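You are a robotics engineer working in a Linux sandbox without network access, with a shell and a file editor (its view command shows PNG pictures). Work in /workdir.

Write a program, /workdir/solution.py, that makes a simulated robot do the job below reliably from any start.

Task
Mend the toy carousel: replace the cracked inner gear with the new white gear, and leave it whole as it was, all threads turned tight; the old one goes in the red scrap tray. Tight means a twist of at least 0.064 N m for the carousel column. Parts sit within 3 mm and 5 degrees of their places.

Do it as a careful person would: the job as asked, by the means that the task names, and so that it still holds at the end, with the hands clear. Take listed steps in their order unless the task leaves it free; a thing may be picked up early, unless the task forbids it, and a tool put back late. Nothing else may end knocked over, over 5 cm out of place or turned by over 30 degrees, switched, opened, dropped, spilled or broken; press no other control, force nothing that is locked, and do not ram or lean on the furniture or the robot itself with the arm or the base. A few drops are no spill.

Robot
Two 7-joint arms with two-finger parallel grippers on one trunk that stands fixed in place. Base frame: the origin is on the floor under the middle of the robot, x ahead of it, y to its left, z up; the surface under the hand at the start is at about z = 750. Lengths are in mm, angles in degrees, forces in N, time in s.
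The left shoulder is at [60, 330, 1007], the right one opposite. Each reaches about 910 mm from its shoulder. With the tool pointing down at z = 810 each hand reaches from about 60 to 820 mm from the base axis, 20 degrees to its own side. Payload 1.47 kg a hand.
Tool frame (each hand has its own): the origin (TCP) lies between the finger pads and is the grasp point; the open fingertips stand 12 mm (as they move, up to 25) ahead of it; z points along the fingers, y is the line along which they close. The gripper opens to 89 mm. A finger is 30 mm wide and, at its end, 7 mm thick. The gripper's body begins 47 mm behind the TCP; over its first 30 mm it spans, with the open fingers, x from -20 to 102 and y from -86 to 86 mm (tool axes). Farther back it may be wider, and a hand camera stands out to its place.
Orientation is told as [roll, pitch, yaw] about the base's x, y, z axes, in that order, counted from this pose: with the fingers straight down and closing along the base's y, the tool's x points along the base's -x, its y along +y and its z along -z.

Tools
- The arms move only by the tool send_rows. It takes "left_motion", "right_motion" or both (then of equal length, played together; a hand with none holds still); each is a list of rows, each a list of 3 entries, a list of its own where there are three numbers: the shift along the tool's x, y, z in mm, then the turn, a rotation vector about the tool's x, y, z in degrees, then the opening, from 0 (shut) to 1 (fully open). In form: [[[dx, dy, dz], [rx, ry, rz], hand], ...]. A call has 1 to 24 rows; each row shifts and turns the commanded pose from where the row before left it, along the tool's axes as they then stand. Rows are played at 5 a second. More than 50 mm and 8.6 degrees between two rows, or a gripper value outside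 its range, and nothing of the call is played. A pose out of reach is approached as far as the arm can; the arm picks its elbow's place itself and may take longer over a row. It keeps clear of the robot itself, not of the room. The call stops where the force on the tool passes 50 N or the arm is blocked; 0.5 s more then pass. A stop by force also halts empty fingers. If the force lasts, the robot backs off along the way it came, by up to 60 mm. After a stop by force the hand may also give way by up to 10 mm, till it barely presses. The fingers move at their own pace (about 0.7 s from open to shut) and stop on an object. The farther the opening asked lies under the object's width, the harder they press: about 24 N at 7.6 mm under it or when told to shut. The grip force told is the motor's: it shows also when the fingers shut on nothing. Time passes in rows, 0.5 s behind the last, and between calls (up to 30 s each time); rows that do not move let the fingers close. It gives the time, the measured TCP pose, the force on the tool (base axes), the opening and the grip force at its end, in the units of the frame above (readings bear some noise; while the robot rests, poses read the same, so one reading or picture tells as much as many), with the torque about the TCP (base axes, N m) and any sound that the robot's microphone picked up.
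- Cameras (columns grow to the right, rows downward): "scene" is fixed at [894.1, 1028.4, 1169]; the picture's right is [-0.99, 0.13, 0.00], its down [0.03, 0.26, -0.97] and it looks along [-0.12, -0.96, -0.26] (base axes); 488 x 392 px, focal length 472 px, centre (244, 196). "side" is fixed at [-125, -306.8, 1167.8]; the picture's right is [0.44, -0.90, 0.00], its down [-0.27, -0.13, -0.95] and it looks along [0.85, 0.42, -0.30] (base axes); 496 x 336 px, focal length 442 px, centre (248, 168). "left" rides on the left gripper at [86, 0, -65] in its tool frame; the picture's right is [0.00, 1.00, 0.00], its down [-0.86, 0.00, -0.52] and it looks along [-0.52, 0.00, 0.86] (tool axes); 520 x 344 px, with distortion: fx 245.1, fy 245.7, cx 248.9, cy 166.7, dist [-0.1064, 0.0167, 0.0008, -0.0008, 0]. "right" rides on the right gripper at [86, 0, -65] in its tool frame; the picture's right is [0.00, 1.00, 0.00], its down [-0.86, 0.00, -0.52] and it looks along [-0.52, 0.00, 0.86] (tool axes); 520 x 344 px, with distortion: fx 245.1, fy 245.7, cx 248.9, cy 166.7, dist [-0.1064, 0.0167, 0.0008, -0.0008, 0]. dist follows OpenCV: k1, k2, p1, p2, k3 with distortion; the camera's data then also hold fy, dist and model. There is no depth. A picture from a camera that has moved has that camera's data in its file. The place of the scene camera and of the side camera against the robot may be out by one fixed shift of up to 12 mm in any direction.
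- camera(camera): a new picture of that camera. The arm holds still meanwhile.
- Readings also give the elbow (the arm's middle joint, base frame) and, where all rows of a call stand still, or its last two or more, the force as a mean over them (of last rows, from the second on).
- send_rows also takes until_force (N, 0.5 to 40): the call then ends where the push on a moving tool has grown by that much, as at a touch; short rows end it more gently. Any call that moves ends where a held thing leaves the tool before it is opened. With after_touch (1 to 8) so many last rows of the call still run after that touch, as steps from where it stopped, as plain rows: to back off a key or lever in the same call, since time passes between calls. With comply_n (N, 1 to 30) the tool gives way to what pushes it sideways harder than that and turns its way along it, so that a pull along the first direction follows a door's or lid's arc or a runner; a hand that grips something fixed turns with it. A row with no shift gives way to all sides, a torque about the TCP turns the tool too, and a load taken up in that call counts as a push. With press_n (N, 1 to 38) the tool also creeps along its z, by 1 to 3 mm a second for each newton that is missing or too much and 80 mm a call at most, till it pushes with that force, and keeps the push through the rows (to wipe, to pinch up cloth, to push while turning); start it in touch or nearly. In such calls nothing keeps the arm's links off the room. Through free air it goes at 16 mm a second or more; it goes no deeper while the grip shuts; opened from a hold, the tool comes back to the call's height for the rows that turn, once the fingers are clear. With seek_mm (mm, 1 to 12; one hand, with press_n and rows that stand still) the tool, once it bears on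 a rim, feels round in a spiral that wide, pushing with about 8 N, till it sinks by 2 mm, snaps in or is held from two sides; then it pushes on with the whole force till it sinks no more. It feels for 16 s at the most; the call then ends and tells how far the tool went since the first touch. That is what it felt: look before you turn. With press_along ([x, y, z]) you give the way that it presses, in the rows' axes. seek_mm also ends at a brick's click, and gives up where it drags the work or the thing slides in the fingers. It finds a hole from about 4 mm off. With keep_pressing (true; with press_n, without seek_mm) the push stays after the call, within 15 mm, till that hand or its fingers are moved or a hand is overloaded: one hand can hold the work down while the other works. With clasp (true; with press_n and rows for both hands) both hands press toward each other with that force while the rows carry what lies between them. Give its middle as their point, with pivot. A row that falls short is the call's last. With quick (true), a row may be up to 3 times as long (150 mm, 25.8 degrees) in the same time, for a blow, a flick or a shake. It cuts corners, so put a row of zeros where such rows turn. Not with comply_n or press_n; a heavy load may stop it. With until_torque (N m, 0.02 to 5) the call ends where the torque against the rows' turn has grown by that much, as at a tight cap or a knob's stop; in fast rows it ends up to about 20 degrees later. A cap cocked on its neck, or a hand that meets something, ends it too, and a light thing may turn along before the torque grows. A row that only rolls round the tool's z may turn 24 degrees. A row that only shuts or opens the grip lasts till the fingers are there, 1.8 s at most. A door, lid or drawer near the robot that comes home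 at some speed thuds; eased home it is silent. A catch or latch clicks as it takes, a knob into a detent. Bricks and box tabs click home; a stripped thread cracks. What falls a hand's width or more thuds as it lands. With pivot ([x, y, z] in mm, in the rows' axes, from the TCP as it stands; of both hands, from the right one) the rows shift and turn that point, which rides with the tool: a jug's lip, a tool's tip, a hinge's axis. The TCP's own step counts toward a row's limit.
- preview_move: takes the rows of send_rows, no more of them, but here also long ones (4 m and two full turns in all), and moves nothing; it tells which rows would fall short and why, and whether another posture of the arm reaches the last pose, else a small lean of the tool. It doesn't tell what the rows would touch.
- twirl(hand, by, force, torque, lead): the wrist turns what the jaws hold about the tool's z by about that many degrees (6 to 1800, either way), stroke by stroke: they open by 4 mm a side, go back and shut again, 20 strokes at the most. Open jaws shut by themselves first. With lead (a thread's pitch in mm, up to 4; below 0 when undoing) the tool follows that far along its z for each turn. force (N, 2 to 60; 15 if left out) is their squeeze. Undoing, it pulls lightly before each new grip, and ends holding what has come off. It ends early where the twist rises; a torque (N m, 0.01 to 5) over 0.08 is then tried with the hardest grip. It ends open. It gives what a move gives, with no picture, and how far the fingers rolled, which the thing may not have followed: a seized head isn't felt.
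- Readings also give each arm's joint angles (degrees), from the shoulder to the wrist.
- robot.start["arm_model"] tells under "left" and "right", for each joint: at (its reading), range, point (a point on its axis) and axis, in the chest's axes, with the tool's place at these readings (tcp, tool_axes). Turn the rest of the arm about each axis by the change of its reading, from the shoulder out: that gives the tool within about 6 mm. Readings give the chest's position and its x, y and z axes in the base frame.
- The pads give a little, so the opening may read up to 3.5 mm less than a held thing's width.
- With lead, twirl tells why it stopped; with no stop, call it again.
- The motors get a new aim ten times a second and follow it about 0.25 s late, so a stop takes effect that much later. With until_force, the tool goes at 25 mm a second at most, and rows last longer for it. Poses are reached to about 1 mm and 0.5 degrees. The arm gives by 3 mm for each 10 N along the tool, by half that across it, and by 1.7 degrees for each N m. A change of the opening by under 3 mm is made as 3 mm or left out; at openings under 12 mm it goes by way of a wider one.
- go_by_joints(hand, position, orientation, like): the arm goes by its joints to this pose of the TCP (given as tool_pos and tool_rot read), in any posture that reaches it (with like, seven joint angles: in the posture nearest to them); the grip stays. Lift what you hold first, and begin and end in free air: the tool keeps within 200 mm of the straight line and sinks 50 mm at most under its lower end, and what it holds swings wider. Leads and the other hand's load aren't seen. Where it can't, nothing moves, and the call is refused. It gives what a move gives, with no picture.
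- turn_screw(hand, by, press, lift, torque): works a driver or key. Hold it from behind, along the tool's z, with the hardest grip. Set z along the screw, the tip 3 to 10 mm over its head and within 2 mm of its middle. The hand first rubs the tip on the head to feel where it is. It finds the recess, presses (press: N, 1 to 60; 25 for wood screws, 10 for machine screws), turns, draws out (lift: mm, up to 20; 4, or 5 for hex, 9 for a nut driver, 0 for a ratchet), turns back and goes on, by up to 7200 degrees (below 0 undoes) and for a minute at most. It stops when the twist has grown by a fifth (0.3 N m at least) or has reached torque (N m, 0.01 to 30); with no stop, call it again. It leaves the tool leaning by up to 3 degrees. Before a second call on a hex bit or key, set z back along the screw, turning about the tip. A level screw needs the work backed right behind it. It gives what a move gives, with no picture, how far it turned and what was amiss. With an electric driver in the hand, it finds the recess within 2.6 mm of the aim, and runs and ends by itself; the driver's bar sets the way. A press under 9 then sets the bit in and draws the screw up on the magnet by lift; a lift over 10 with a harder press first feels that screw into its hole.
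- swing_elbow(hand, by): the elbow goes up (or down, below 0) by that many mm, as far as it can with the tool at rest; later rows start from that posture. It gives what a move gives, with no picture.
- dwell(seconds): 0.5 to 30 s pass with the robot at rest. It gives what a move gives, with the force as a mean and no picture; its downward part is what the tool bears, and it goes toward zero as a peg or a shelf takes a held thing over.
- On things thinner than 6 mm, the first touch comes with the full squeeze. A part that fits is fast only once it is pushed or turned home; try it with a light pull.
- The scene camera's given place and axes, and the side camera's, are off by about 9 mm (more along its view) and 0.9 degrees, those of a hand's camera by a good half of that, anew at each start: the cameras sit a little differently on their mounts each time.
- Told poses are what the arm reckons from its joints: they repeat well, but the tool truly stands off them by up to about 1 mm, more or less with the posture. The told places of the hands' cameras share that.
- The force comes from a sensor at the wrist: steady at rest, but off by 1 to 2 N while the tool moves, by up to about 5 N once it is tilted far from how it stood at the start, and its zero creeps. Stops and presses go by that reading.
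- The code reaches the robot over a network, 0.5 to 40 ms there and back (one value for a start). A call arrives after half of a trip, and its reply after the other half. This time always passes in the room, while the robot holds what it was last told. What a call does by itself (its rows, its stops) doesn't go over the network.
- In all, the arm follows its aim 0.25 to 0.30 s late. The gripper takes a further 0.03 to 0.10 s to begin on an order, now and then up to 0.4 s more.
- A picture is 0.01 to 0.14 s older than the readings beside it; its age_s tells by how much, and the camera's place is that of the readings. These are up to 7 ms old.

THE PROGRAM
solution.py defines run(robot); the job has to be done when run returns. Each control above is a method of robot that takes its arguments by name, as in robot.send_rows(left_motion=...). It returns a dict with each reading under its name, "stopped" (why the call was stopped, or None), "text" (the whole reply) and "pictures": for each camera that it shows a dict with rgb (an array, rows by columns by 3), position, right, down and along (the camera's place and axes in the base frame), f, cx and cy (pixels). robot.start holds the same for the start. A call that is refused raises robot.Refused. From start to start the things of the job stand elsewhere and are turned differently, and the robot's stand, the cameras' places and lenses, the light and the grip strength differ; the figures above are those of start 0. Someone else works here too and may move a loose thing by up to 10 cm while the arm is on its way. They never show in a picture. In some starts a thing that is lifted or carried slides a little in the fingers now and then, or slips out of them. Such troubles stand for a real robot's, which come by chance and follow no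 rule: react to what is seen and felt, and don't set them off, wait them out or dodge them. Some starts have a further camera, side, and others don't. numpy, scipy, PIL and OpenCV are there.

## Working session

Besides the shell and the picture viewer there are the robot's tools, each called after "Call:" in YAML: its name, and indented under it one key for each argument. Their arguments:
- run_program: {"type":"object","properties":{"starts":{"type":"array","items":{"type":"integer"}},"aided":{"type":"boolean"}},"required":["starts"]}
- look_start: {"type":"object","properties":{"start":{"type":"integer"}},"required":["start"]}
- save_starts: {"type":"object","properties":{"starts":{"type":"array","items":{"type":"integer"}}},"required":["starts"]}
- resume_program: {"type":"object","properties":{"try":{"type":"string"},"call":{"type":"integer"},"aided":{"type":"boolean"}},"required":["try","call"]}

Start 0 reads:
time_s: 0.0
left_tool_pos: [373.8, 117.0, 1146.2]
left_tool_rot: [-0.1, 0.0, 0.1]
left_force: [0.0, 0.0, 0.0]
left_ft_torque: [0.0, 0.0, 0.0]
left_grip_width: 88.7
left_finger_force: 0.0
left_joint angles: [51.1, -17.7, -13.4, 104.9, -4.0, 92.3, -141.8]
left_elbow: [44.0, 369.1, 1302.1]
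right_tool_pos: [408.6, -218.3, 1056.9]
right_tool_rot: [0.0, 0.0, -0.1]
right_force: [0.0, 0.0, 0.0]
right_ft_torque: [0.0, 0.0, 0.0]
right_grip_width: 88.7
right_finger_force: 0.0
right_joint angles: [88.0, -41.8, -50.1, 121.9, -30.7, 88.1, -132.5]
right_elbow: [94.9, -501.1, 1248.0]
chest position: [-0.1, -0.3, 1007.0]
chest axes: [[1.0, 0.0002, 0.0], [-0.0002, 1.0, 0.0], [0.0, 0.0, 1.0]]
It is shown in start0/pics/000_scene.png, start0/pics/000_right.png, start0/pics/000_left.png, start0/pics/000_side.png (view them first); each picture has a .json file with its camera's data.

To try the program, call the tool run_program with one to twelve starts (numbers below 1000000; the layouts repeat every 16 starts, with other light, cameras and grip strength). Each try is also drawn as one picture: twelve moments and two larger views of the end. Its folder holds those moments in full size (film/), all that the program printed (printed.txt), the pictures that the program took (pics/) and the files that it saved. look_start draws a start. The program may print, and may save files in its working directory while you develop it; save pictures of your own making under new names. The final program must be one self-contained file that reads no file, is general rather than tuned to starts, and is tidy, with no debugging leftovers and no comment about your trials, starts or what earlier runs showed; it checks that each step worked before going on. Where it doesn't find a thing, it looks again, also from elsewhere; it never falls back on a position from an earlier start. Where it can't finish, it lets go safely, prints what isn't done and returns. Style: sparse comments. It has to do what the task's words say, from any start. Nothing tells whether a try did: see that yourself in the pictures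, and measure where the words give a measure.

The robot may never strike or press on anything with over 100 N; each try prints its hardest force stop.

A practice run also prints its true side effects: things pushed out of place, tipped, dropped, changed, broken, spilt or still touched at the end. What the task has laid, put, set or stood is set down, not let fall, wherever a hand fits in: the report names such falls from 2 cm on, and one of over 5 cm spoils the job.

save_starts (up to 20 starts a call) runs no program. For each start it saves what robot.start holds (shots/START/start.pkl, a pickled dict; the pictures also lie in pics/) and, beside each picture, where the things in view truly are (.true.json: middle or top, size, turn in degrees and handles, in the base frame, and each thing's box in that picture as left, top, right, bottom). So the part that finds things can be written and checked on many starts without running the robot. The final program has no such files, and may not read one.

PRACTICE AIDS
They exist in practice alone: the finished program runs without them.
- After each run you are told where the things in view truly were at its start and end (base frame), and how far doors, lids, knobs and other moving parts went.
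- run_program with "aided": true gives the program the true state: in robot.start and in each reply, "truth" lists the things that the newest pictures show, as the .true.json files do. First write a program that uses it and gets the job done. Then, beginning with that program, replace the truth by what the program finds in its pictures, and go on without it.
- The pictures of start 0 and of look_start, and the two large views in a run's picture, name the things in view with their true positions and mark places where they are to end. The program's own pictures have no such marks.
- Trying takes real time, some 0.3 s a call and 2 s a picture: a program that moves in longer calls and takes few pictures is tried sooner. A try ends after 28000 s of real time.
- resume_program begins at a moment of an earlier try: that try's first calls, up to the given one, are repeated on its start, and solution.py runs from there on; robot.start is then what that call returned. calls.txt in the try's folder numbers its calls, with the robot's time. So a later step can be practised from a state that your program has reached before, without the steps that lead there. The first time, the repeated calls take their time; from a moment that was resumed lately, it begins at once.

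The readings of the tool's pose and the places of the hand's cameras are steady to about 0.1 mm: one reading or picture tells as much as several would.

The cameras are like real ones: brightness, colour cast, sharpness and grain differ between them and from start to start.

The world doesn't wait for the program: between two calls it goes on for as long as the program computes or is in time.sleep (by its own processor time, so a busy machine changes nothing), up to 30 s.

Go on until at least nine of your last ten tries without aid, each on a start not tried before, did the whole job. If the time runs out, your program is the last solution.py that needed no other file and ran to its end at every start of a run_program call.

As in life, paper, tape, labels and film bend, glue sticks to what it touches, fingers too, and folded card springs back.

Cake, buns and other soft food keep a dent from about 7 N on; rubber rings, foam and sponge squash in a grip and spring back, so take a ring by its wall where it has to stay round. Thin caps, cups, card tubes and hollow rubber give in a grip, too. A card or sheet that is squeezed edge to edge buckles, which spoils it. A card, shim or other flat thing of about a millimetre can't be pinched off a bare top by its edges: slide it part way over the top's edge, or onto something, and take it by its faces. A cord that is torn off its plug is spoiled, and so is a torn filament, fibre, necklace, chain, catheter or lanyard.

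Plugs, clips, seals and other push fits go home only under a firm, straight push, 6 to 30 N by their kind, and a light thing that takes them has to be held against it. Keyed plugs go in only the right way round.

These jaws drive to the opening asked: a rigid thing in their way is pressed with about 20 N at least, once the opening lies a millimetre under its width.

```bash
cd /workdir; ls -laR . | head -50; cat start0/pics/*.json | head -150; nproc; free -g; python3 -V; pip list 2>/dev/null
```

```text
.:
total 16
drwxr-xr-x  4 agent agent 4096 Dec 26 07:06 .
drwxr-xr-x 22 root  root  4096 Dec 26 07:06 ..
drwxr-xr-x  2 agent agent 4096 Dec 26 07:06 pics
drwxr-xr-x  3 agent agent 4096 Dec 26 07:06 start0

./pics:
total 8
drwxr-xr-x 2 agent agent 4096 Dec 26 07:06 .
drwxr-xr-x 4 agent agent 4096 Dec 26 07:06 ..

./start0:
total 12
drwxr-xr-x 3 agent agent 4096 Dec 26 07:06 .
drwxr-xr-x 4 agent agent 4096 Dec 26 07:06 ..
drwxr-xr-x 2 agent agent 4096 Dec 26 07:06 pics

./start0/pics:
total 1088
drwxr-xr-x 2 agent agent   4096 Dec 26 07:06 .
drwxr-xr-x 3 agent agent   4096 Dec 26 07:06 ..
-rw-r--r-- 1 agent agent    274 Jan  1  1970 000_left.json
-rw-r--r-- 1 agent agent 288459 Jan  1  1970 000_left.png
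-rw-r--r-- 1 agent agent    273 Jan  1  1970 000_right.json
-rw-r--r-- 1 agent agent 229339 Jan  1  1970 000_right.png
-rw-r--r-- 1 agent agent    196 Jan  1  1970 000_scene.json
-rw-r--r-- 1 agent agent 318952 Jan  1  1970 000_scene.png
-rw-r--r-- 1 agent agent    198 Jan  1  1970 000_side.json
-rw-r--r-- 1 agent agent 248725 Jan  1  1970 000_side.png
{"position": [286.6, 116.8, 1210.6], "right": [-0.0019, 1.0, -0.0012], "down": [0.8563, 0.0023, 0.5165], "along": [0.5165, -0.0001, -0.8563], "f": 245.1, "cx": 248.9, "cy": 166.7, "fy": 245.7, "dist": [-0.1064, 0.0167, 0.0008, -0.0008, 0], "model": "radial", "age_s": 0.042}{"position": [322.1, -218.2, 1121.6], "right": [0.0007, 1.0, 0.0006], "down": [0.8562, -0.0009, 0.5167], "along": [0.5167, 0.0001, -0.8562], "f": 245.1, "cx": 248.9, "cy": 166.7, "fy": 245.7, "dist": [-0.1064, 0.0167, 0.0008, -0.0008, 0], "model": "radial", "age_s": 0.024}{"position": [894.1, 1028.4, 1169.0], "right": [-0.9919, 0.127, 0.0], "down": [0.0327, 0.2555, -0.9663], "along": [-0.1227, -0.9584, -0.2576], "f": 471.9, "cx": 244.0, "cy": 196.0, "age_s": 0.031}{"position": [-125.0, -306.8, 1167.8], "right": [0.4413, -0.8974, 0.0], "down": [-0.2727, -0.1341, -0.9527], "along": [0.8549, 0.4204, -0.3039], "f": 442.4, "cx": 248.0, "cy": 168.0, "age_s": 0.018}2
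               total        used        free      shared  buff/cache   available
Mem:               3           0           3           0           0           3
Swap:              0           0           0
Python 3.13.15
```

View /workdir/start0/pics/000_scene.png

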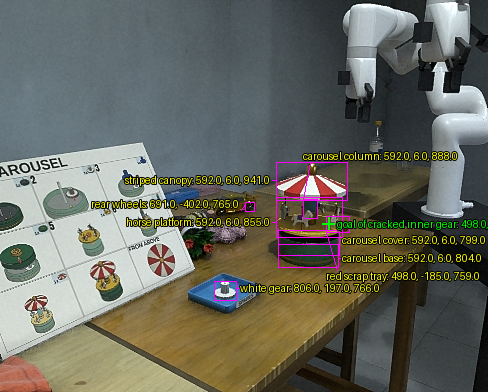

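View /workdir/start0/pics/000_right.png

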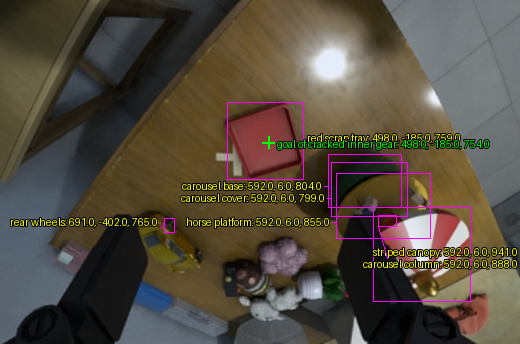

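View /workdir/start0/pics/000_left.png

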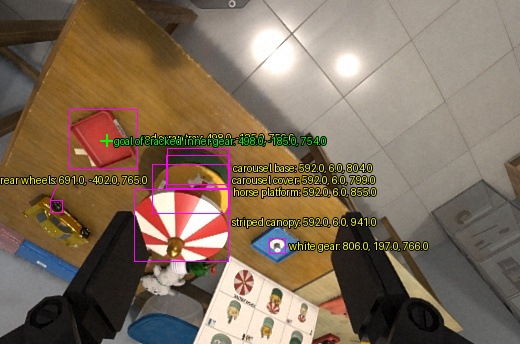

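View /workdir/start0/pics/000_side.png

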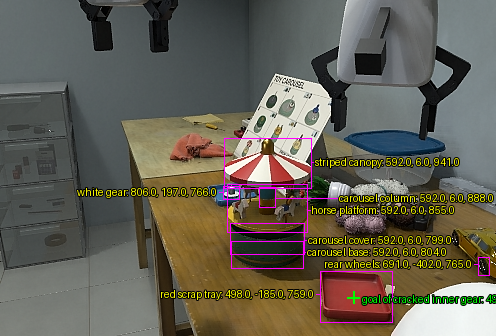

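Call:
save_starts:
  starts: [0,1,2,3,4,5,6,7,8,9,10,11,12,13,14,15]

```text
shots/0: start.pkl, pics/000_scene.true.json, pics/000_right.true.json, pics/000_left.true.json, pics/000_side.true.json
shots/1: start.pkl, pics/000_scene.true.json, pics/000_right.true.json, pics/000_left.true.json, pics/000_side.true.json
shots/2: start.pkl, pics/000_scene.true.json, pics/000_right.true.json, pics/000_left.true.json, pics/000_side.true.json
shots/3: start.pkl, pics/000_scene.true.json, pics/000_right.true.json, pics/000_left.true.json, pics/000_side.true.json
shots/4: start.pkl, pics/000_scene.true.json, pics/000_right.true.json, pics/000_left.true.json, pics/000_side.true.json
shots/5: start.pkl, pics/000_scene.true.json, pics/000_right.true.json, pics/000_left.true.json, pics/000_side.true.json
shots/6: start.pkl, pics/000_scene.true.json, pics/000_right.true.json, pics/000_left.true.json, pics/000_side.true.json
shots/7: start.pkl, pics/000_scene.true.json, pics/000_right.true.json, pics/000_left.true.json, pics/000_side.true.json
shots/8: start.pkl, pics/000_scene.true.json, pics/000_right.true.json, pics/000_left.true.json, pics/000_side.true.json
shots/9: start.pkl, pics/000_scene.true.json, pics/000_right.true.json, pics/000_left.true.json, pics/000_side.true.json
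shots/10: start.pkl, pics/000_scene.true.json, pics/000_right.true.json, pics/000_left.true.json
shots/11: start.pkl, pics/000_scene.true.json, pics/000_right.true.json, pics/000_left.true.json, pics/000_side.true.json
shots/12: start.pkl, pics/000_scene.true.json, pics/000_right.true.json, pics/000_left.true.json, pics/000_side.true.json
shots/13: start.pkl, pics/000_scene.true.json, pics/000_right.true.json, pics/000_left.true.json, pics/000_side.true.json
shots/14: start.pkl, pics/000_scene.true.json, pics/000_right.true.json, pics/000_left.true.json, pics/000_side.true.json
shots/15: start.pkl, pics/000_scene.true.json, pics/000_right.true.json, pics/000_left.true.json, pics/000_side.true.json
```

```bash
cd /workdir; ls shots/0 shots/0/pics; cat shots/0/pics/000_scene.true.json; echo; cat shots/0/pics/000_left.true.json; python3 -c "
import pickle
d=pickle.load(open('shots/0/start.pkl','rb'))
for k,v in d.items():
    if k=='pictures':
        for c,p in v.items(): print(c,{a:(b if a!='rgb' else b.shape) for a,b in p.items()})
    else: print(k,v)
"
```

```text
shots/0:
pics
start.pkl

shots/0/pics:
000_left.json
000_left.png
000_left.true.json
000_right.json
000_right.png
000_right.true.json
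000_scene.json
000_scene.png
000_scene.true.json
000_side.json
000_side.png
000_side.true.json
{"time_s": 0.0, "things": [{"name": "carousel base", "centre": [592.0, 6.0, 804.0], "size": [140.0, 140.0, 108.0], "yaw": -122.0, "tilt": 0, "foot_top_z": [750.0, 858.0], "box": [278, 244, 338, 267]}, {"name": "white gear", "centre": [806.0, 197.0, 766.0], "size": [40.0, 40.0, 25.0], "yaw": -134.0, "tilt": 0, "foot_top_z": [754.0, 779.0], "box": [214, 281, 236, 300]}, {"name": "carousel cover", "centre": [592.0, 6.0, 799.0], "size": [140.0, 140.0, 43.0], "yaw": -122.0, "tilt": 0, "foot_top_z": [778.0, 821.0], "box": [278, 230, 339, 255]}, {"name": "horse platform", "centre": [592.0, 6.0, 855.0], "size": [152.0, 152.0, 63.0], "yaw": -122.0, "tilt": 0, "foot_top_z": [824.0, 887.0], "box": [276, 197, 342, 237]}, {"name": "striped canopy", "centre": [592.0, 6.0, 941.0], "size": [161.0, 161.0, 65.0], "yaw": -122.0, "tilt": 0, "foot_top_z": [908.0, 973.0], "box": [276, 162, 347, 200]}, {"name": "carousel column", "centre": [592.0, 6.0, 888.0], "size": [30.0, 30.0, 84.0], "yaw": -122.0, "tilt": 0, "foot_top_z": [846.0, 930.0], "box": [303, 199, 317, 218]}, {"name": "scrap tray", "top": [498.0, -185.0, 754.0], "size": [104.0, 94.0], "yaw": -160.0}, {"name": "red scrap tray", "centre": [498.0, -185.0, 759.0], "size": [110.0, 100.0, 18.0], "yaw": -160.0, "tilt": 0, "foot_top_z": [750.0, 768.0], "box": [326, 216, 349, 232]}, {"name": "rear wheels", "centre": [691.0, -402.0, 765.0], "moves": "turns", "axis": [-0.45, 0.89, 0.0], "pivot": [691.0, -402.0, 765.0], "now": 0.0, "shut_open": [0.0, 360.0], "box": [245, 202, 254, 211]}]}
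{"time_s": 0.0, "things": [{"name": "carousel base", "centre": [592.0, 6.0, 804.0], "size": [140.0, 140.0, 108.0], "yaw": -122.0, "tilt": 0, "foot_top_z": [750.0, 858.0], "box": [167, 148, 229, 184]}, {"name": "white gear", "centre": [806.0, 197.0, 766.0], "size": [40.0, 40.0, 25.0], "yaw": -134.0, "tilt": 0, "foot_top_z": [754.0, 779.0], "box": [269, 238, 285, 253]}, {"name": "carousel cover", "centre": [592.0, 6.0, 799.0], "size": [140.0, 140.0, 43.0], "yaw": -122.0, "tilt": 0, "foot_top_z": [778.0, 821.0], "box": [166, 155, 228, 188]}, {"name": "horse platform", "centre": [592.0, 6.0, 855.0], "size": [152.0, 152.0, 63.0], "yaw": -122.0, "tilt": 0, "foot_top_z": [824.0, 887.0], "box": [152, 164, 229, 213]}, {"name": "striped canopy", "centre": [592.0, 6.0, 941.0], "size": [161.0, 161.0, 65.0], "yaw": -122.0, "tilt": 0, "foot_top_z": [908.0, 973.0], "box": [134, 189, 228, 261]}, {"name": "carousel column", "centre": [592.0, 6.0, 888.0], "size": [30.0, 30.0, 84.0], "yaw": -122.0, "tilt": 0, "foot_top_z": [846.0, 930.0]}, {"name": "scrap tray", "top": [498.0, -185.0, 754.0], "size": [104.0, 94.0], "yaw": -160.0}, {"name": "red scrap tray", "centre": [498.0, -185.0, 759.0], "size": [110.0, 100.0, 18.0], "yaw": -160.0, "tilt": 0, "foot_top_z": [750.0, 768.0], "box": [69, 109, 137, 169]}, {"name": "rear wheels", "centre": [691.0, -402.0, 765.0], "moves": "turns", "axis": [-0.45, 0.89, 0.0], "pivot": [691.0, -402.0, 765.0], "now": 0.0, "shut_open": [0.0, 360.0], "box": [50, 200, 62, 212]}]}stopped None
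text time_s: 0.0
left_tool_pos: [373.8, 117.0, 1146.2]
left_tool_rot: [-0.1, 0.0, 0.1]
left_force: [0.0, 0.0, 0.0]
left_ft_torque: [0.0, 0.0, 0.0]
left_grip_width: 88.7
left_finger_force: 0.0
left_joint angles: [51.1, -17.7, -13.4, 104.9, -4.0, 92.3, -141.8]
left_elbow: [44.0, 369.1, 1302.1]
right_tool_pos: [408.6, -218.3, 1056.9]
right_tool_rot: [0.0, 0.0, -0.1]
right_force: [0.0, 0.0, 0.0]
right_ft_torque: [0.0, 0.0, 0.0]
right_grip_width: 88.7
right_finger_force: 0.0
right_joint angles: [88.0, -41.8, -50.1, 121.9, -30.7, 88.1, -132.5]
right_elbow: [94.9, -501.1, 1248.0]
chest position: [-0.1, -0.3, 1007.0]
chest axes: [[1.0, 0.0002, 0.0], [-0.0002, 1.0, 0.0], [0.0, 0.0, 1.0]]
time_s 0.0
left_tool_pos [373.8, 117.0, 1146.2]
left_tool_rot [-0.1, 0.0, 0.1]
left_force [0.0, 0.0, 0.0]
left_ft_torque [0.0, 0.0, 0.0]
left_grip_width 88.7
left_finger_force 0.0
left_joint angles [51.1, -17.7, -13.4, 104.9, -4.0, 92.3, -141.8]
left_elbow [44.0, 369.1, 1302.1]
right_tool_pos [408.6, -218.3, 1056.9]
right_tool_rot [0.0, 0.0, -0.1]
right_force [0.0, 0.0, 0.0]
right_ft_torque [0.0, 0.0, 0.0]
right_grip_width 88.7
right_finger_force 0.0
right_joint angles [88.0, -41.8, -50.1, 121.9, -30.7, 88.1, -132.5]
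right_elbow [94.9, -501.1, 1248.0]
chest position [-0.1, -0.3, 1007.0]
chest axes [[1.0, 0.0002, 0.0], [-0.0002, 1.0, 0.0], [0.0, 0.0, 1.0]]
scene {'position': array([ 894.1, 1028.4, 1169. ]), 'right': array([-0.9919,  0.127 ,  0.    ]), 'down': array([ 0.0327,  0.2555, -0.9663]), 'along': array([-0.1227, -0.9584, -0.2576]), 'f': 471.9, 'cx': 244.0, 'cy': 196.0, 'age_s': 0.031, 'rgb': (392, 488, 3)}
right {'position': array([ 322.1, -218.2, 1121.6]), 'right': array([7.e-04, 1.e+00, 6.e-04]), 'down': array([ 0.8562, -0.0009,  0.5167]), 'along': array([ 5.167e-01,  1.000e-04, -8.562e-01]), 'f': 245.1, 'cx': 248.9, 'cy': 166.7, 'fy': 245.7, 'dist': array([-0.1064,  0.0167,  0.0008, -0.0008,  0.    ]), 'model': 'radial', 'age_s': 0.024, 'rgb': (344, 520, 3)}
left {'position': array([ 286.6,  116.8, 1210.6]), 'right': array([-0.0019,  1.    , -0.0012]), 'down': array([0.8563, 0.0023, 0.5165]), 'along': array([ 5.165e-01, -1.000e-04, -8.563e-01]), 'f': 245.1, 'cx': 248.9, 'cy': 166.7, 'fy': 245.7, 'dist': array([-0.1064,  0.0167,  0.0008, -0.0008,  0.    ]), 'model': 'radial', 'age_s': 0.042, 'rgb': (344, 520, 3)}
side {'position': array([-125. , -306.8, 1167.8]), 'right': array([ 0.4413, -0.8974,  0.    ]), 'down': array([-0.2727, -0.1341, -0.9527]), 'along': array([ 0.8549,  0.4204, -0.3039]), 'f': 442.4, 'cx': 248.0, 'cy': 168.0, 'age_s': 0.018, 'rgb': (336, 496, 3)}
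arm_model {'left': {'at': [51.1, -17.74, -13.4, 104.92, -4.01, 92.32, -141.8], 'range': [[-175.0, 175.0], [-116.0, 118.0], [-175.0, 175.0], [-3.0, 181.0], [-175.0, 175.0], [-95.0, 178.0], [-175.0, 175.0]], 'point': [[60.0, 330.0, 0.0], [60.0, 330.0, 0.0], [4.0, 399.5, 279.1], [44.0, 369.2, 294.6], [314.0, 164.2, 386.0], [314.0, 164.2, 386.0], [373.8, 117.1, 289.0]], 'axis': [[0.0, 0.0, -1.0], [0.7782, 0.628, 0.0], [0.1913, -0.2371, -0.9525], [0.6184, 0.7827, -0.0706], [-0.7858, 0.6171, -0.0411], [0.6177, 0.7864, -0.0007], [-0.0001, 0.001, 1.0]], 'slides': [False, False, False, False, False, False, False], 'tcp': [373.8, 117.0, 139.2], 'tool_axes': [[-1.0, -0.0009, -0.0001], [-0.0009, 1.0, -0.001], [0.0001, -0.001, -1.0]]}, 'right': {'at': [88.04, -41.76, -50.1, 121.93, -30.73, 88.13, -132.51], 'range': [[-175.0, 175.0], [-116.0, 118.0], [-175.0, 175.0], [-3.0, 181.0], [-175.0, 175.0], [-95.0, 178.0], [-175.0, 175.0]], 'point': [[60.0, -330.0, 0.0], [60.0, -330.0, 0.0], [53.3, -525.0, 218.6], [94.4, -501.3, 241.0], [356.8, -274.6, 296.6], [356.8, -274.6, 296.6], [408.3, -218.6, 199.7]], 'axis': [[0.0, 0.0, 1.0], [-0.9994, 0.0343, 0.0], [-0.0228, -0.6656, 0.746], [-0.6215, 0.5939, 0.5109], [0.6767, 0.7356, -0.032], [-0.736, 0.677, 0.0002], [0.0003, 0.0007, -1.0]], 'slides': [False, False, False, False, False, False, False], 'tcp': [408.3, -218.5, 49.9], 'tool_axes': [[-1.0, 0.0018, -0.0003], [0.0018, 1.0, 0.0007], [0.0003, 0.0007, -1.0]]}}
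```

```bash
cd /workdir; mkdir -p dev; cat > dev/lst.py <<'E'
import json,glob,pickle,sys
for s in sorted(int(p.split('/')[-1]) for p in glob.glob('shots/*')):
    d=pickle.load(open(f'shots/{s}/start.pkl','rb'))
    T={}
    for f in glob.glob(f'shots/{s}/pics/*.true.json'):
        for t in json.load(open(f))['things']: T[t['name']]=t
    print('==',s,d['left_tool_pos'],d['left_tool_rot'],d['right_tool_pos'],d['right_tool_rot'],d['chest position'],[ (c,p['rgb'].shape[:2],p['f']) for c,p in d['pictures'].items()])
    for n,t in T.items():
        print('   ',n,t.get('centre',t.get('top')),t.get('size'),t.get('yaw'),t.get('foot_top_z'))
E
python3 dev/lst.py
python3 -c "
from PIL import Image
for name in ['scene','left','right','side']:
    M=Image.new('RGB',(4*520,4*392))
    for s in range(16):
        try: im=Image.open(f'shots/{s}/pics/000_{name}.png'); im.thumbnail((520,392))
        except: continue
        M.paste(im,((s%4)*520,(s//4)*392))
    M.save(f'dev/m_{name}.png')
"
```

```text
== 0 [373.8, 117.0, 1146.2] [-0.1, 0.0, 0.1] [408.6, -218.3, 1056.9] [0.0, 0.0, -0.1] [-0.1, -0.3, 1007.0] [('scene', (392, 488), 471.9), ('right', (344, 520), 245.1), ('left', (344, 520), 245.1), ('side', (336, 496), 442.4)]
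    carousel base [592.0, 6.0, 804.0] [140.0, 140.0, 108.0] -122.0 [750.0, 858.0]
    white gear [806.0, 197.0, 766.0] [40.0, 40.0, 25.0] -134.0 [754.0, 779.0]
    carousel cover [592.0, 6.0, 799.0] [140.0, 140.0, 43.0] -122.0 [778.0, 821.0]
    horse platform [592.0, 6.0, 855.0] [152.0, 152.0, 63.0] -122.0 [824.0, 887.0]
    striped canopy [592.0, 6.0, 941.0] [161.0, 161.0, 65.0] -122.0 [908.0, 973.0]
    carousel column [592.0, 6.0, 888.0] [30.0, 30.0, 84.0] -122.0 [846.0, 930.0]
    scrap tray [498.0, -185.0, 754.0] [104.0, 94.0] -160.0 None
    red scrap tray [498.0, -185.0, 759.0] [110.0, 100.0, 18.0] -160.0 [750.0, 768.0]
    rear wheels [691.0, -402.0, 765.0] None None None
== 1 [362.9, 424.9, 1132.9] [0.0, 0.0, 0.0] [386.0, 67.2, 1083.3] [0.0, 0.0, 0.0] [0.1, 0.0, 1007.0] [('scene', (392, 488), 208.9), ('right', (344, 520), 245.1), ('left', (344, 520), 245.1), ('side', (336, 496), 461.6)]
    carousel base [479.0, 370.0, 804.0] [140.0, 140.0, 108.0] -72.0 [750.0, 858.0]
    white gear [476.0, 582.0, 766.0] [40.0, 40.0, 25.0] -85.0 [754.0, 779.0]
    carousel cover [479.0, 370.0, 799.0] [140.0, 140.0, 43.0] -72.0 [778.0, 821.0]
    horse platform [479.0, 370.0, 855.0] [152.0, 152.0, 63.0] -72.0 [824.0, 887.0]
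    striped canopy [479.0, 370.0, 941.0] [161.0, 161.0, 65.0] -72.0 [908.0, 973.0]
    carousel column [479.0, 370.0, 888.0] [30.0, 30.0, 84.0] -72.0 [846.0, 930.0]
    scrap tray [532.0, 147.0, 754.0] [104.0, 94.0] -79.0 None
    red scrap tray [532.0, 147.0, 759.0] [110.0, 100.0, 18.0] -79.0 [750.0, 768.0]
    blue spares dish [476.0, 582.0, 759.0] [110.0, 100.0, 18.0] -85.0 [750.0, 768.0]
== 2 [394.6, 242.5, 1069.6] [0.0, 0.0, 0.1] [384.9, -71.3, 1120.6] [-0.1, -0.1, 0.0] [0.1, 0.1, 1006.9] [('scene', (392, 488), 538.5), ('right', (344, 520), 245.1), ('left', (344, 520), 245.1), ('side', (336, 496), 461.6)]
    carousel base [656.0, 107.0, 804.0] [140.0, 140.0, 108.0] -131.0 [750.0, 858.0]
    white gear [874.0, 251.0, 766.0] [40.0, 40.0, 25.0] -107.0 [754.0, 779.0]
    carousel cover [656.0, 107.0, 799.0] [140.0, 140.0, 43.0] -131.0 [778.0, 821.0]
    horse platform [656.0, 107.0, 855.0] [152.0, 152.0, 63.0] -131.0 [824.0, 887.0]
    striped canopy [656.0, 107.0, 941.0] [161.0, 161.0, 65.0] -131.0 [908.0, 973.0]
    carousel column [656.0, 107.0, 888.0] [30.0, 30.0, 84.0] -131.0 [846.0, 930.0]
    scrap tray [608.0, -82.0, 754.0] [104.0, 94.0] -143.0 None
    red scrap tray [608.0, -82.0, 759.0] [110.0, 100.0, 18.0] -143.0 [750.0, 768.0]
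== 3 [412.9, 208.6, 1067.0] [-0.1, 0.0, 0.0] [431.0, -168.9, 1063.7] [0.1, -0.1, 0.1] [-0.2, -0.0, 1007.0] [('scene', (392, 488), 538.5), ('right', (344, 520), 245.1), ('left', (344, 520), 245.1), ('side', (336, 496), 431.0)]
    carousel base [665.0, 94.0, 804.0] [140.0, 140.0, 108.0] -154.0 [750.0, 858.0]
    white gear [824.0, 240.0, 766.0] [40.0, 40.0, 25.0] -150.0 [754.0, 779.0]
    carousel cover [665.0, 94.0, 799.0] [140.0, 140.0, 43.0] -154.0 [778.0, 821.0]
    horse platform [665.0, 94.0, 855.0] [152.0, 152.0, 63.0] -154.0 [824.0, 887.0]
    striped canopy [665.0, 94.0, 941.0] [161.0, 161.0, 65.0] -154.0 [908.0, 973.0]
    carousel column [665.0, 94.0, 888.0] [30.0, 30.0, 84.0] -154.0 [846.0, 930.0]
    scrap tray [500.0, -36.0, 754.0] [104.0, 94.0] -141.0 None
    red scrap tray [500.0, -36.0, 759.0] [110.0, 100.0, 18.0] -141.0 [750.0, 768.0]
== 4 [462.0, 27.9, 1119.4] [-0.1, 0.0, 0.0] [367.9, -281.5, 1142.2] [-0.1, 0.0, 0.0] [-0.1, -0.2, 1007.0] [('scene', (392, 488), 538.5), ('right', (344, 520), 245.1), ('left', (344, 520), 245.1), ('side', (336, 496), 401.2)]
    carousel base [642.0, -142.0, 804.0] [140.0, 140.0, 108.0] -139.0 [750.0, 858.0]
    white gear [819.0, 165.0, 766.0] [40.0, 40.0, 25.0] -159.0 [754.0, 779.0]
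    carousel cover [642.0, -142.0, 799.0] [140.0, 140.0, 43.0] -139.0 [778.0, 821.0]
    horse platform [642.0, -142.0, 855.0] [152.0, 152.0, 63.0] -139.0 [824.0, 887.0]
    striped canopy [642.0, -142.0, 941.0] [161.0, 161.0, 65.0] -139.0 [908.0, 973.0]
    carousel column [642.0, -142.0, 888.0] [30.0, 30.0, 84.0] -139.0 [846.0, 930.0]
    scrap tray [485.0, -232.0, 754.0] [104.0, 94.0] -125.0 None
    red scrap tray [485.0, -232.0, 759.0] [110.0, 100.0, 18.0] -125.0 [750.0, 768.0]
== 5 [374.2, 271.1, 1101.8] [0.0, -0.1, 0.0] [447.6, -116.6, 1053.0] [0.0, 0.0, 0.0] [-0.0, 0.0, 1006.9] [('scene', (392, 488), 538.5), ('right', (344, 520), 245.1), ('left', (344, 520), 245.1), ('side', (336, 496), 461.6)]
    carousel base [647.0, 126.0, 804.0] [140.0, 140.0, 108.0] -132.0 [750.0, 858.0]
    white gear [759.0, 356.0, 766.0] [40.0, 40.0, 25.0] -75.0 [754.0, 779.0]
    carousel cover [647.0, 126.0, 799.0] [140.0, 140.0, 43.0] -132.0 [778.0, 821.0]
    horse platform [647.0, 126.0, 855.0] [152.0, 152.0, 63.0] -132.0 [824.0, 887.0]
    striped canopy [647.0, 126.0, 941.0] [161.0, 161.0, 65.0] -132.0 [908.0, 973.0]
    carousel column [647.0, 126.0, 888.0] [30.0, 30.0, 84.0] -132.0 [846.0, 930.0]
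    scrap tray [697.0, -118.0, 754.0] [104.0, 94.0] -51.0 None
    red scrap tray [697.0, -118.0, 759.0] [110.0, 100.0, 18.0] -51.0 [750.0, 768.0]
== 6 [378.5, 100.7, 1131.3] [0.0, 0.0, 0.0] [393.5, -242.7, 1107.2] [-0.2, -0.2, 0.2] [-0.1, -0.1, 1007.1] [('scene', (392, 488), 249.0), ('right', (344, 520), 245.1), ('left', (344, 520), 245.1), ('side', (336, 496), 461.6)]
    carousel base [631.0, -63.0, 804.0] [140.0, 140.0, 108.0] -92.0 [750.0, 858.0]
    white gear [821.0, 85.0, 766.0] [40.0, 40.0, 25.0] -148.0 [754.0, 779.0]
    carousel cover [631.0, -63.0, 799.0] [140.0, 140.0, 43.0] -92.0 [778.0, 821.0]
    horse platform [631.0, -63.0, 855.0] [152.0, 152.0, 63.0] -92.0 [824.0, 887.0]
    striped canopy [631.0, -63.0, 941.0] [161.0, 161.0, 65.0] -92.0 [908.0, 973.0]
    carousel column [631.0, -63.0, 888.0] [30.0, 30.0, 84.0] -92.0 [846.0, 930.0]
    scrap tray [568.0, -263.0, 754.0] [104.0, 94.0] -139.0 None
    red scrap tray [568.0, -263.0, 759.0] [110.0, 100.0, 18.0] -139.0 [750.0, 768.0]
== 7 [377.7, 266.1, 1081.7] [0.1, -0.2, 0.0] [373.5, -118.7, 1090.7] [0.1, 0.0, -0.1] [-0.1, -0.1, 1007.1] [('scene', (392, 488), 538.5), ('right', (344, 520), 245.1), ('left', (344, 520), 245.1), ('side', (336, 496), 389.5)]
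    carousel base [676.0, 140.0, 804.0] [140.0, 140.0, 108.0] -107.0 [750.0, 858.0]
    white gear [773.0, 334.0, 766.0] [40.0, 40.0, 25.0] -83.0 [754.0, 779.0]
    carousel cover [676.0, 140.0, 799.0] [140.0, 140.0, 43.0] -107.0 [778.0, 821.0]
    horse platform [676.0, 140.0, 855.0] [152.0, 152.0, 63.0] -107.0 [824.0, 887.0]
    striped canopy [676.0, 140.0, 941.0] [161.0, 161.0, 65.0] -107.0 [908.0, 973.0]
    carousel column [676.0, 140.0, 888.0] [30.0, 30.0, 84.0] -107.0 [846.0, 930.0]
    scrap tray [683.0, -107.0, 754.0] [104.0, 94.0] -93.0 None
== 8 [401.8, 229.4, 1063.7] [-0.1, 0.2, 0.1] [370.0, -125.9, 1107.9] [0.0, 0.0, 0.1] [0.0, -0.1, 1007.0] [('scene', (392, 488), 538.5), ('right', (344, 520), 245.1), ('left', (344, 520), 245.1), ('side', (336, 496), 461.6)]
    carousel base [679.0, 58.0, 804.0] [140.0, 140.0, 108.0] 164.0 [750.0, 858.0]
    white gear [921.0, 201.0, 766.0] [40.0, 40.0, 25.0] -135.0 [754.0, 779.0]
    carousel cover [679.0, 58.0, 799.0] [140.0, 140.0, 43.0] 164.0 [778.0, 821.0]
    horse platform [679.0, 58.0, 855.0] [152.0, 152.0, 63.0] 164.0 [824.0, 887.0]
    striped canopy [679.0, 58.0, 941.0] [161.0, 161.0, 65.0] 164.0 [908.0, 973.0]
    carousel column [679.0, 58.0, 888.0] [30.0, 30.0, 84.0] 164.0 [846.0, 930.0]
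    scrap tray [541.0, -152.0, 754.0] [104.0, 94.0] -108.0 None
    red scrap tray [541.0, -152.0, 759.0] [110.0, 100.0, 18.0] -108.0 [750.0, 768.0]
== 9 [335.4, 200.6, 1152.5] [0.1, 0.0, -0.1] [358.6, -159.2, 1097.4] [0.1, 0.0, 0.0] [0.0, -0.2, 1007.1] [('scene', (392, 488), 538.5), ('right', (344, 520), 245.1), ('left', (344, 520), 245.1), ('side', (336, 496), 461.6)]
    carousel base [649.0, 51.0, 804.0] [140.0, 140.0, 108.0] -128.0 [750.0, 858.0]
    white gear [797.0, 170.0, 766.0] [40.0, 40.0, 25.0] -107.0 [754.0, 779.0]
    carousel cover [649.0, 51.0, 799.0] [140.0, 140.0, 43.0] -128.0 [778.0, 821.0]
    horse platform [649.0, 51.0, 855.0] [152.0, 152.0, 63.0] -128.0 [824.0, 887.0]
    striped canopy [649.0, 51.0, 941.0] [161.0, 161.0, 65.0] -128.0 [908.0, 973.0]
    carousel column [649.0, 51.0, 888.0] [30.0, 30.0, 84.0] -128.0 [846.0, 930.0]
    scrap tray [426.0, -102.0, 754.0] [104.0, 94.0] -166.0 None
    red scrap tray [426.0, -102.0, 759.0] [110.0, 100.0, 18.0] -166.0 [750.0, 768.0]
== 10 [445.8, 122.2, 1052.9] [0.1, 0.0, -0.1] [389.0, -250.7, 1055.9] [0.0, 0.0, 0.0] [0.1, 0.1, 1007.2] [('scene', (392, 488), 538.5), ('right', (344, 520), 245.1), ('left', (344, 520), 245.1)]
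    carousel base [674.0, -14.0, 804.0] [140.0, 140.0, 108.0] -121.0 [750.0, 858.0]
    white gear [862.0, 73.0, 766.0] [40.0, 40.0, 25.0] -125.0 [754.0, 779.0]
    carousel cover [674.0, -14.0, 799.0] [140.0, 140.0, 43.0] -121.0 [778.0, 821.0]
    horse platform [674.0, -14.0, 855.0] [152.0, 152.0, 63.0] -121.0 [824.0, 887.0]
    striped canopy [674.0, -14.0, 941.0] [161.0, 161.0, 65.0] -121.0 [908.0, 973.0]
    carousel column [674.0, -14.0, 888.0] [30.0, 30.0, 84.0] -121.0 [846.0, 930.0]
    scrap tray [595.0, -237.0, 754.0] [104.0, 94.0] -145.0 None
    red scrap tray [595.0, -237.0, 759.0] [110.0, 100.0, 18.0] -145.0 [750.0, 768.0]
== 11 [357.8, 159.4, 1139.9] [-0.1, 0.2, 0.0] [434.7, -159.6, 1057.8] [0.0, 0.0, 0.0] [-0.2, -0.0, 1006.9] [('scene', (392, 488), 538.5), ('right', (344, 520), 245.1), ('left', (344, 520), 245.1), ('side', (336, 496), 364.3)]
    carousel base [574.0, 15.0, 804.0] [140.0, 140.0, 108.0] 179.0 [750.0, 858.0]
    white gear [833.0, 119.0, 766.0] [40.0, 40.0, 25.0] -132.0 [754.0, 779.0]
    carousel cover [574.0, 15.0, 799.0] [140.0, 140.0, 43.0] 179.0 [778.0, 821.0]
    horse platform [574.0, 15.0, 855.0] [152.0, 152.0, 63.0] 179.0 [824.0, 887.0]
    striped canopy [574.0, 15.0, 941.0] [161.0, 161.0, 65.0] 179.0 [908.0, 973.0]
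    carousel column [574.0, 15.0, 888.0] [30.0, 30.0, 84.0] 179.0 [846.0, 930.0]
    scrap tray [473.0, -240.0, 754.0] [104.0, 94.0] -131.0 None
    red scrap tray [473.0, -240.0, 759.0] [110.0, 100.0, 18.0] -131.0 [750.0, 768.0]
    plush flower [773.0, -205.0, 768.0] None None None
== 12 [68.2, 730.7, 1082.8] [0.0, 0.0, 0.0] [462.9, 3.4, 1044.4] [0.0, 0.0, -0.1] [-0.2, 0.0, 1006.9] [('scene', (392, 488), 205.7), ('right', (344, 520), 245.1), ('left', (344, 520), 245.1), ('side', (336, 496), 461.6)]
    carousel base [302.0, 600.0, 804.0] [140.0, 140.0, 108.0] -87.0 [750.0, 858.0]
    white gear [380.0, 822.0, 766.0] [40.0, 40.0, 25.0] -70.0 [754.0, 779.0]
    carousel cover [302.0, 600.0, 799.0] [140.0, 140.0, 43.0] -87.0 [778.0, 821.0]
    horse platform [302.0, 600.0, 855.0] [152.0, 152.0, 63.0] -87.0 [824.0, 887.0]
    striped canopy [302.0, 600.0, 941.0] [161.0, 161.0, 65.0] -87.0 [908.0, 973.0]
    carousel column [302.0, 600.0, 888.0] [30.0, 30.0, 84.0] -87.0 [846.0, 930.0]
    scrap tray [420.0, 342.0, 754.0] [104.0, 94.0] -110.0 None
    red scrap tray [420.0, 342.0, 759.0] [110.0, 100.0, 18.0] -110.0 [750.0, 768.0]
== 13 [318.7, 459.8, 1145.0] [0.1, -0.1, -0.1] [318.4, 36.8, 1153.9] [0.0, 0.0, 0.0] [-0.1, 0.1, 1006.9] [('scene', (392, 488), 538.5), ('right', (344, 520), 245.1), ('left', (344, 520), 245.1), ('side', (336, 496), 461.6)]
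    carousel base [417.0, 387.0, 804.0] [140.0, 140.0, 108.0] -143.0 [750.0, 858.0]
    white gear [477.0, 621.0, 766.0] [40.0, 40.0, 25.0] -115.0 [754.0, 779.0]
    carousel cover [417.0, 387.0, 799.0] [140.0, 140.0, 43.0] -143.0 [778.0, 821.0]
    horse platform [417.0, 387.0, 855.0] [152.0, 152.0, 63.0] -143.0 [824.0, 887.0]
    striped canopy [417.0, 387.0, 941.0] [161.0, 161.0, 65.0] -143.0 [908.0, 973.0]
    carousel column [417.0, 387.0, 888.0] [30.0, 30.0, 84.0] -143.0 [846.0, 930.0]
    scrap tray [534.0, 119.0, 754.0] [104.0, 94.0] -92.0 None
== 14 [378.6, 266.5, 1098.6] [0.0, 0.0, 0.0] [319.3, -33.4, 1151.2] [-0.1, 0.0, 0.0] [-0.1, -0.1, 1007.1] [('scene', (392, 488), 538.5), ('right', (344, 520), 245.1), ('left', (344, 520), 245.1), ('side', (336, 496), 461.6)]
    carousel base [628.0, 159.0, 804.0] [140.0, 140.0, 108.0] -170.0 [750.0, 858.0]
    white gear [863.0, 265.0, 766.0] [40.0, 40.0, 25.0] -157.0 [754.0, 779.0]
    carousel cover [628.0, 159.0, 799.0] [140.0, 140.0, 43.0] -170.0 [778.0, 821.0]
    horse platform [628.0, 159.0, 855.0] [152.0, 152.0, 63.0] -170.0 [824.0, 887.0]
    striped canopy [628.0, 159.0, 941.0] [161.0, 161.0, 65.0] -170.0 [908.0, 973.0]
    carousel column [628.0, 159.0, 888.0] [30.0, 30.0, 84.0] -170.0 [846.0, 930.0]
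    scrap tray [559.0, -46.0, 754.0] [104.0, 94.0] -107.0 None
== 15 [380.1, 511.9, 1102.1] [-0.1, 0.1, 0.0] [391.3, 3.6, 1134.7] [0.0, 0.0, 0.0] [0.1, 0.1, 1006.9] [('scene', (392, 488), 538.5), ('right', (344, 520), 245.1), ('left', (344, 520), 245.1), ('side', (336, 496), 405.5)]
    carousel base [468.0, 378.0, 804.0] [140.0, 140.0, 108.0] -113.0 [750.0, 858.0]
    white gear [463.0, 651.0, 766.0] [40.0, 40.0, 25.0] -92.0 [754.0, 779.0]
    carousel cover [468.0, 378.0, 799.0] [140.0, 140.0, 43.0] -113.0 [778.0, 821.0]
    horse platform [468.0, 378.0, 855.0] [152.0, 152.0, 63.0] -113.0 [824.0, 887.0]
    striped canopy [468.0, 378.0, 941.0] [161.0, 161.0, 65.0] -113.0 [908.0, 973.0]
    carousel column [468.0, 378.0, 888.0] [30.0, 30.0, 84.0] -113.0 [846.0, 930.0]
    scrap tray [478.0, 125.0, 754.0] [104.0, 94.0] -87.0 None
    blue spares dish [463.0, 651.0, 759.0] [110.0, 100.0, 18.0] -92.0 [750.0, 768.0]
    red scrap tray [478.0, 125.0, 759.0] [110.0, 100.0, 18.0] -87.0 [750.0, 768.0]
```

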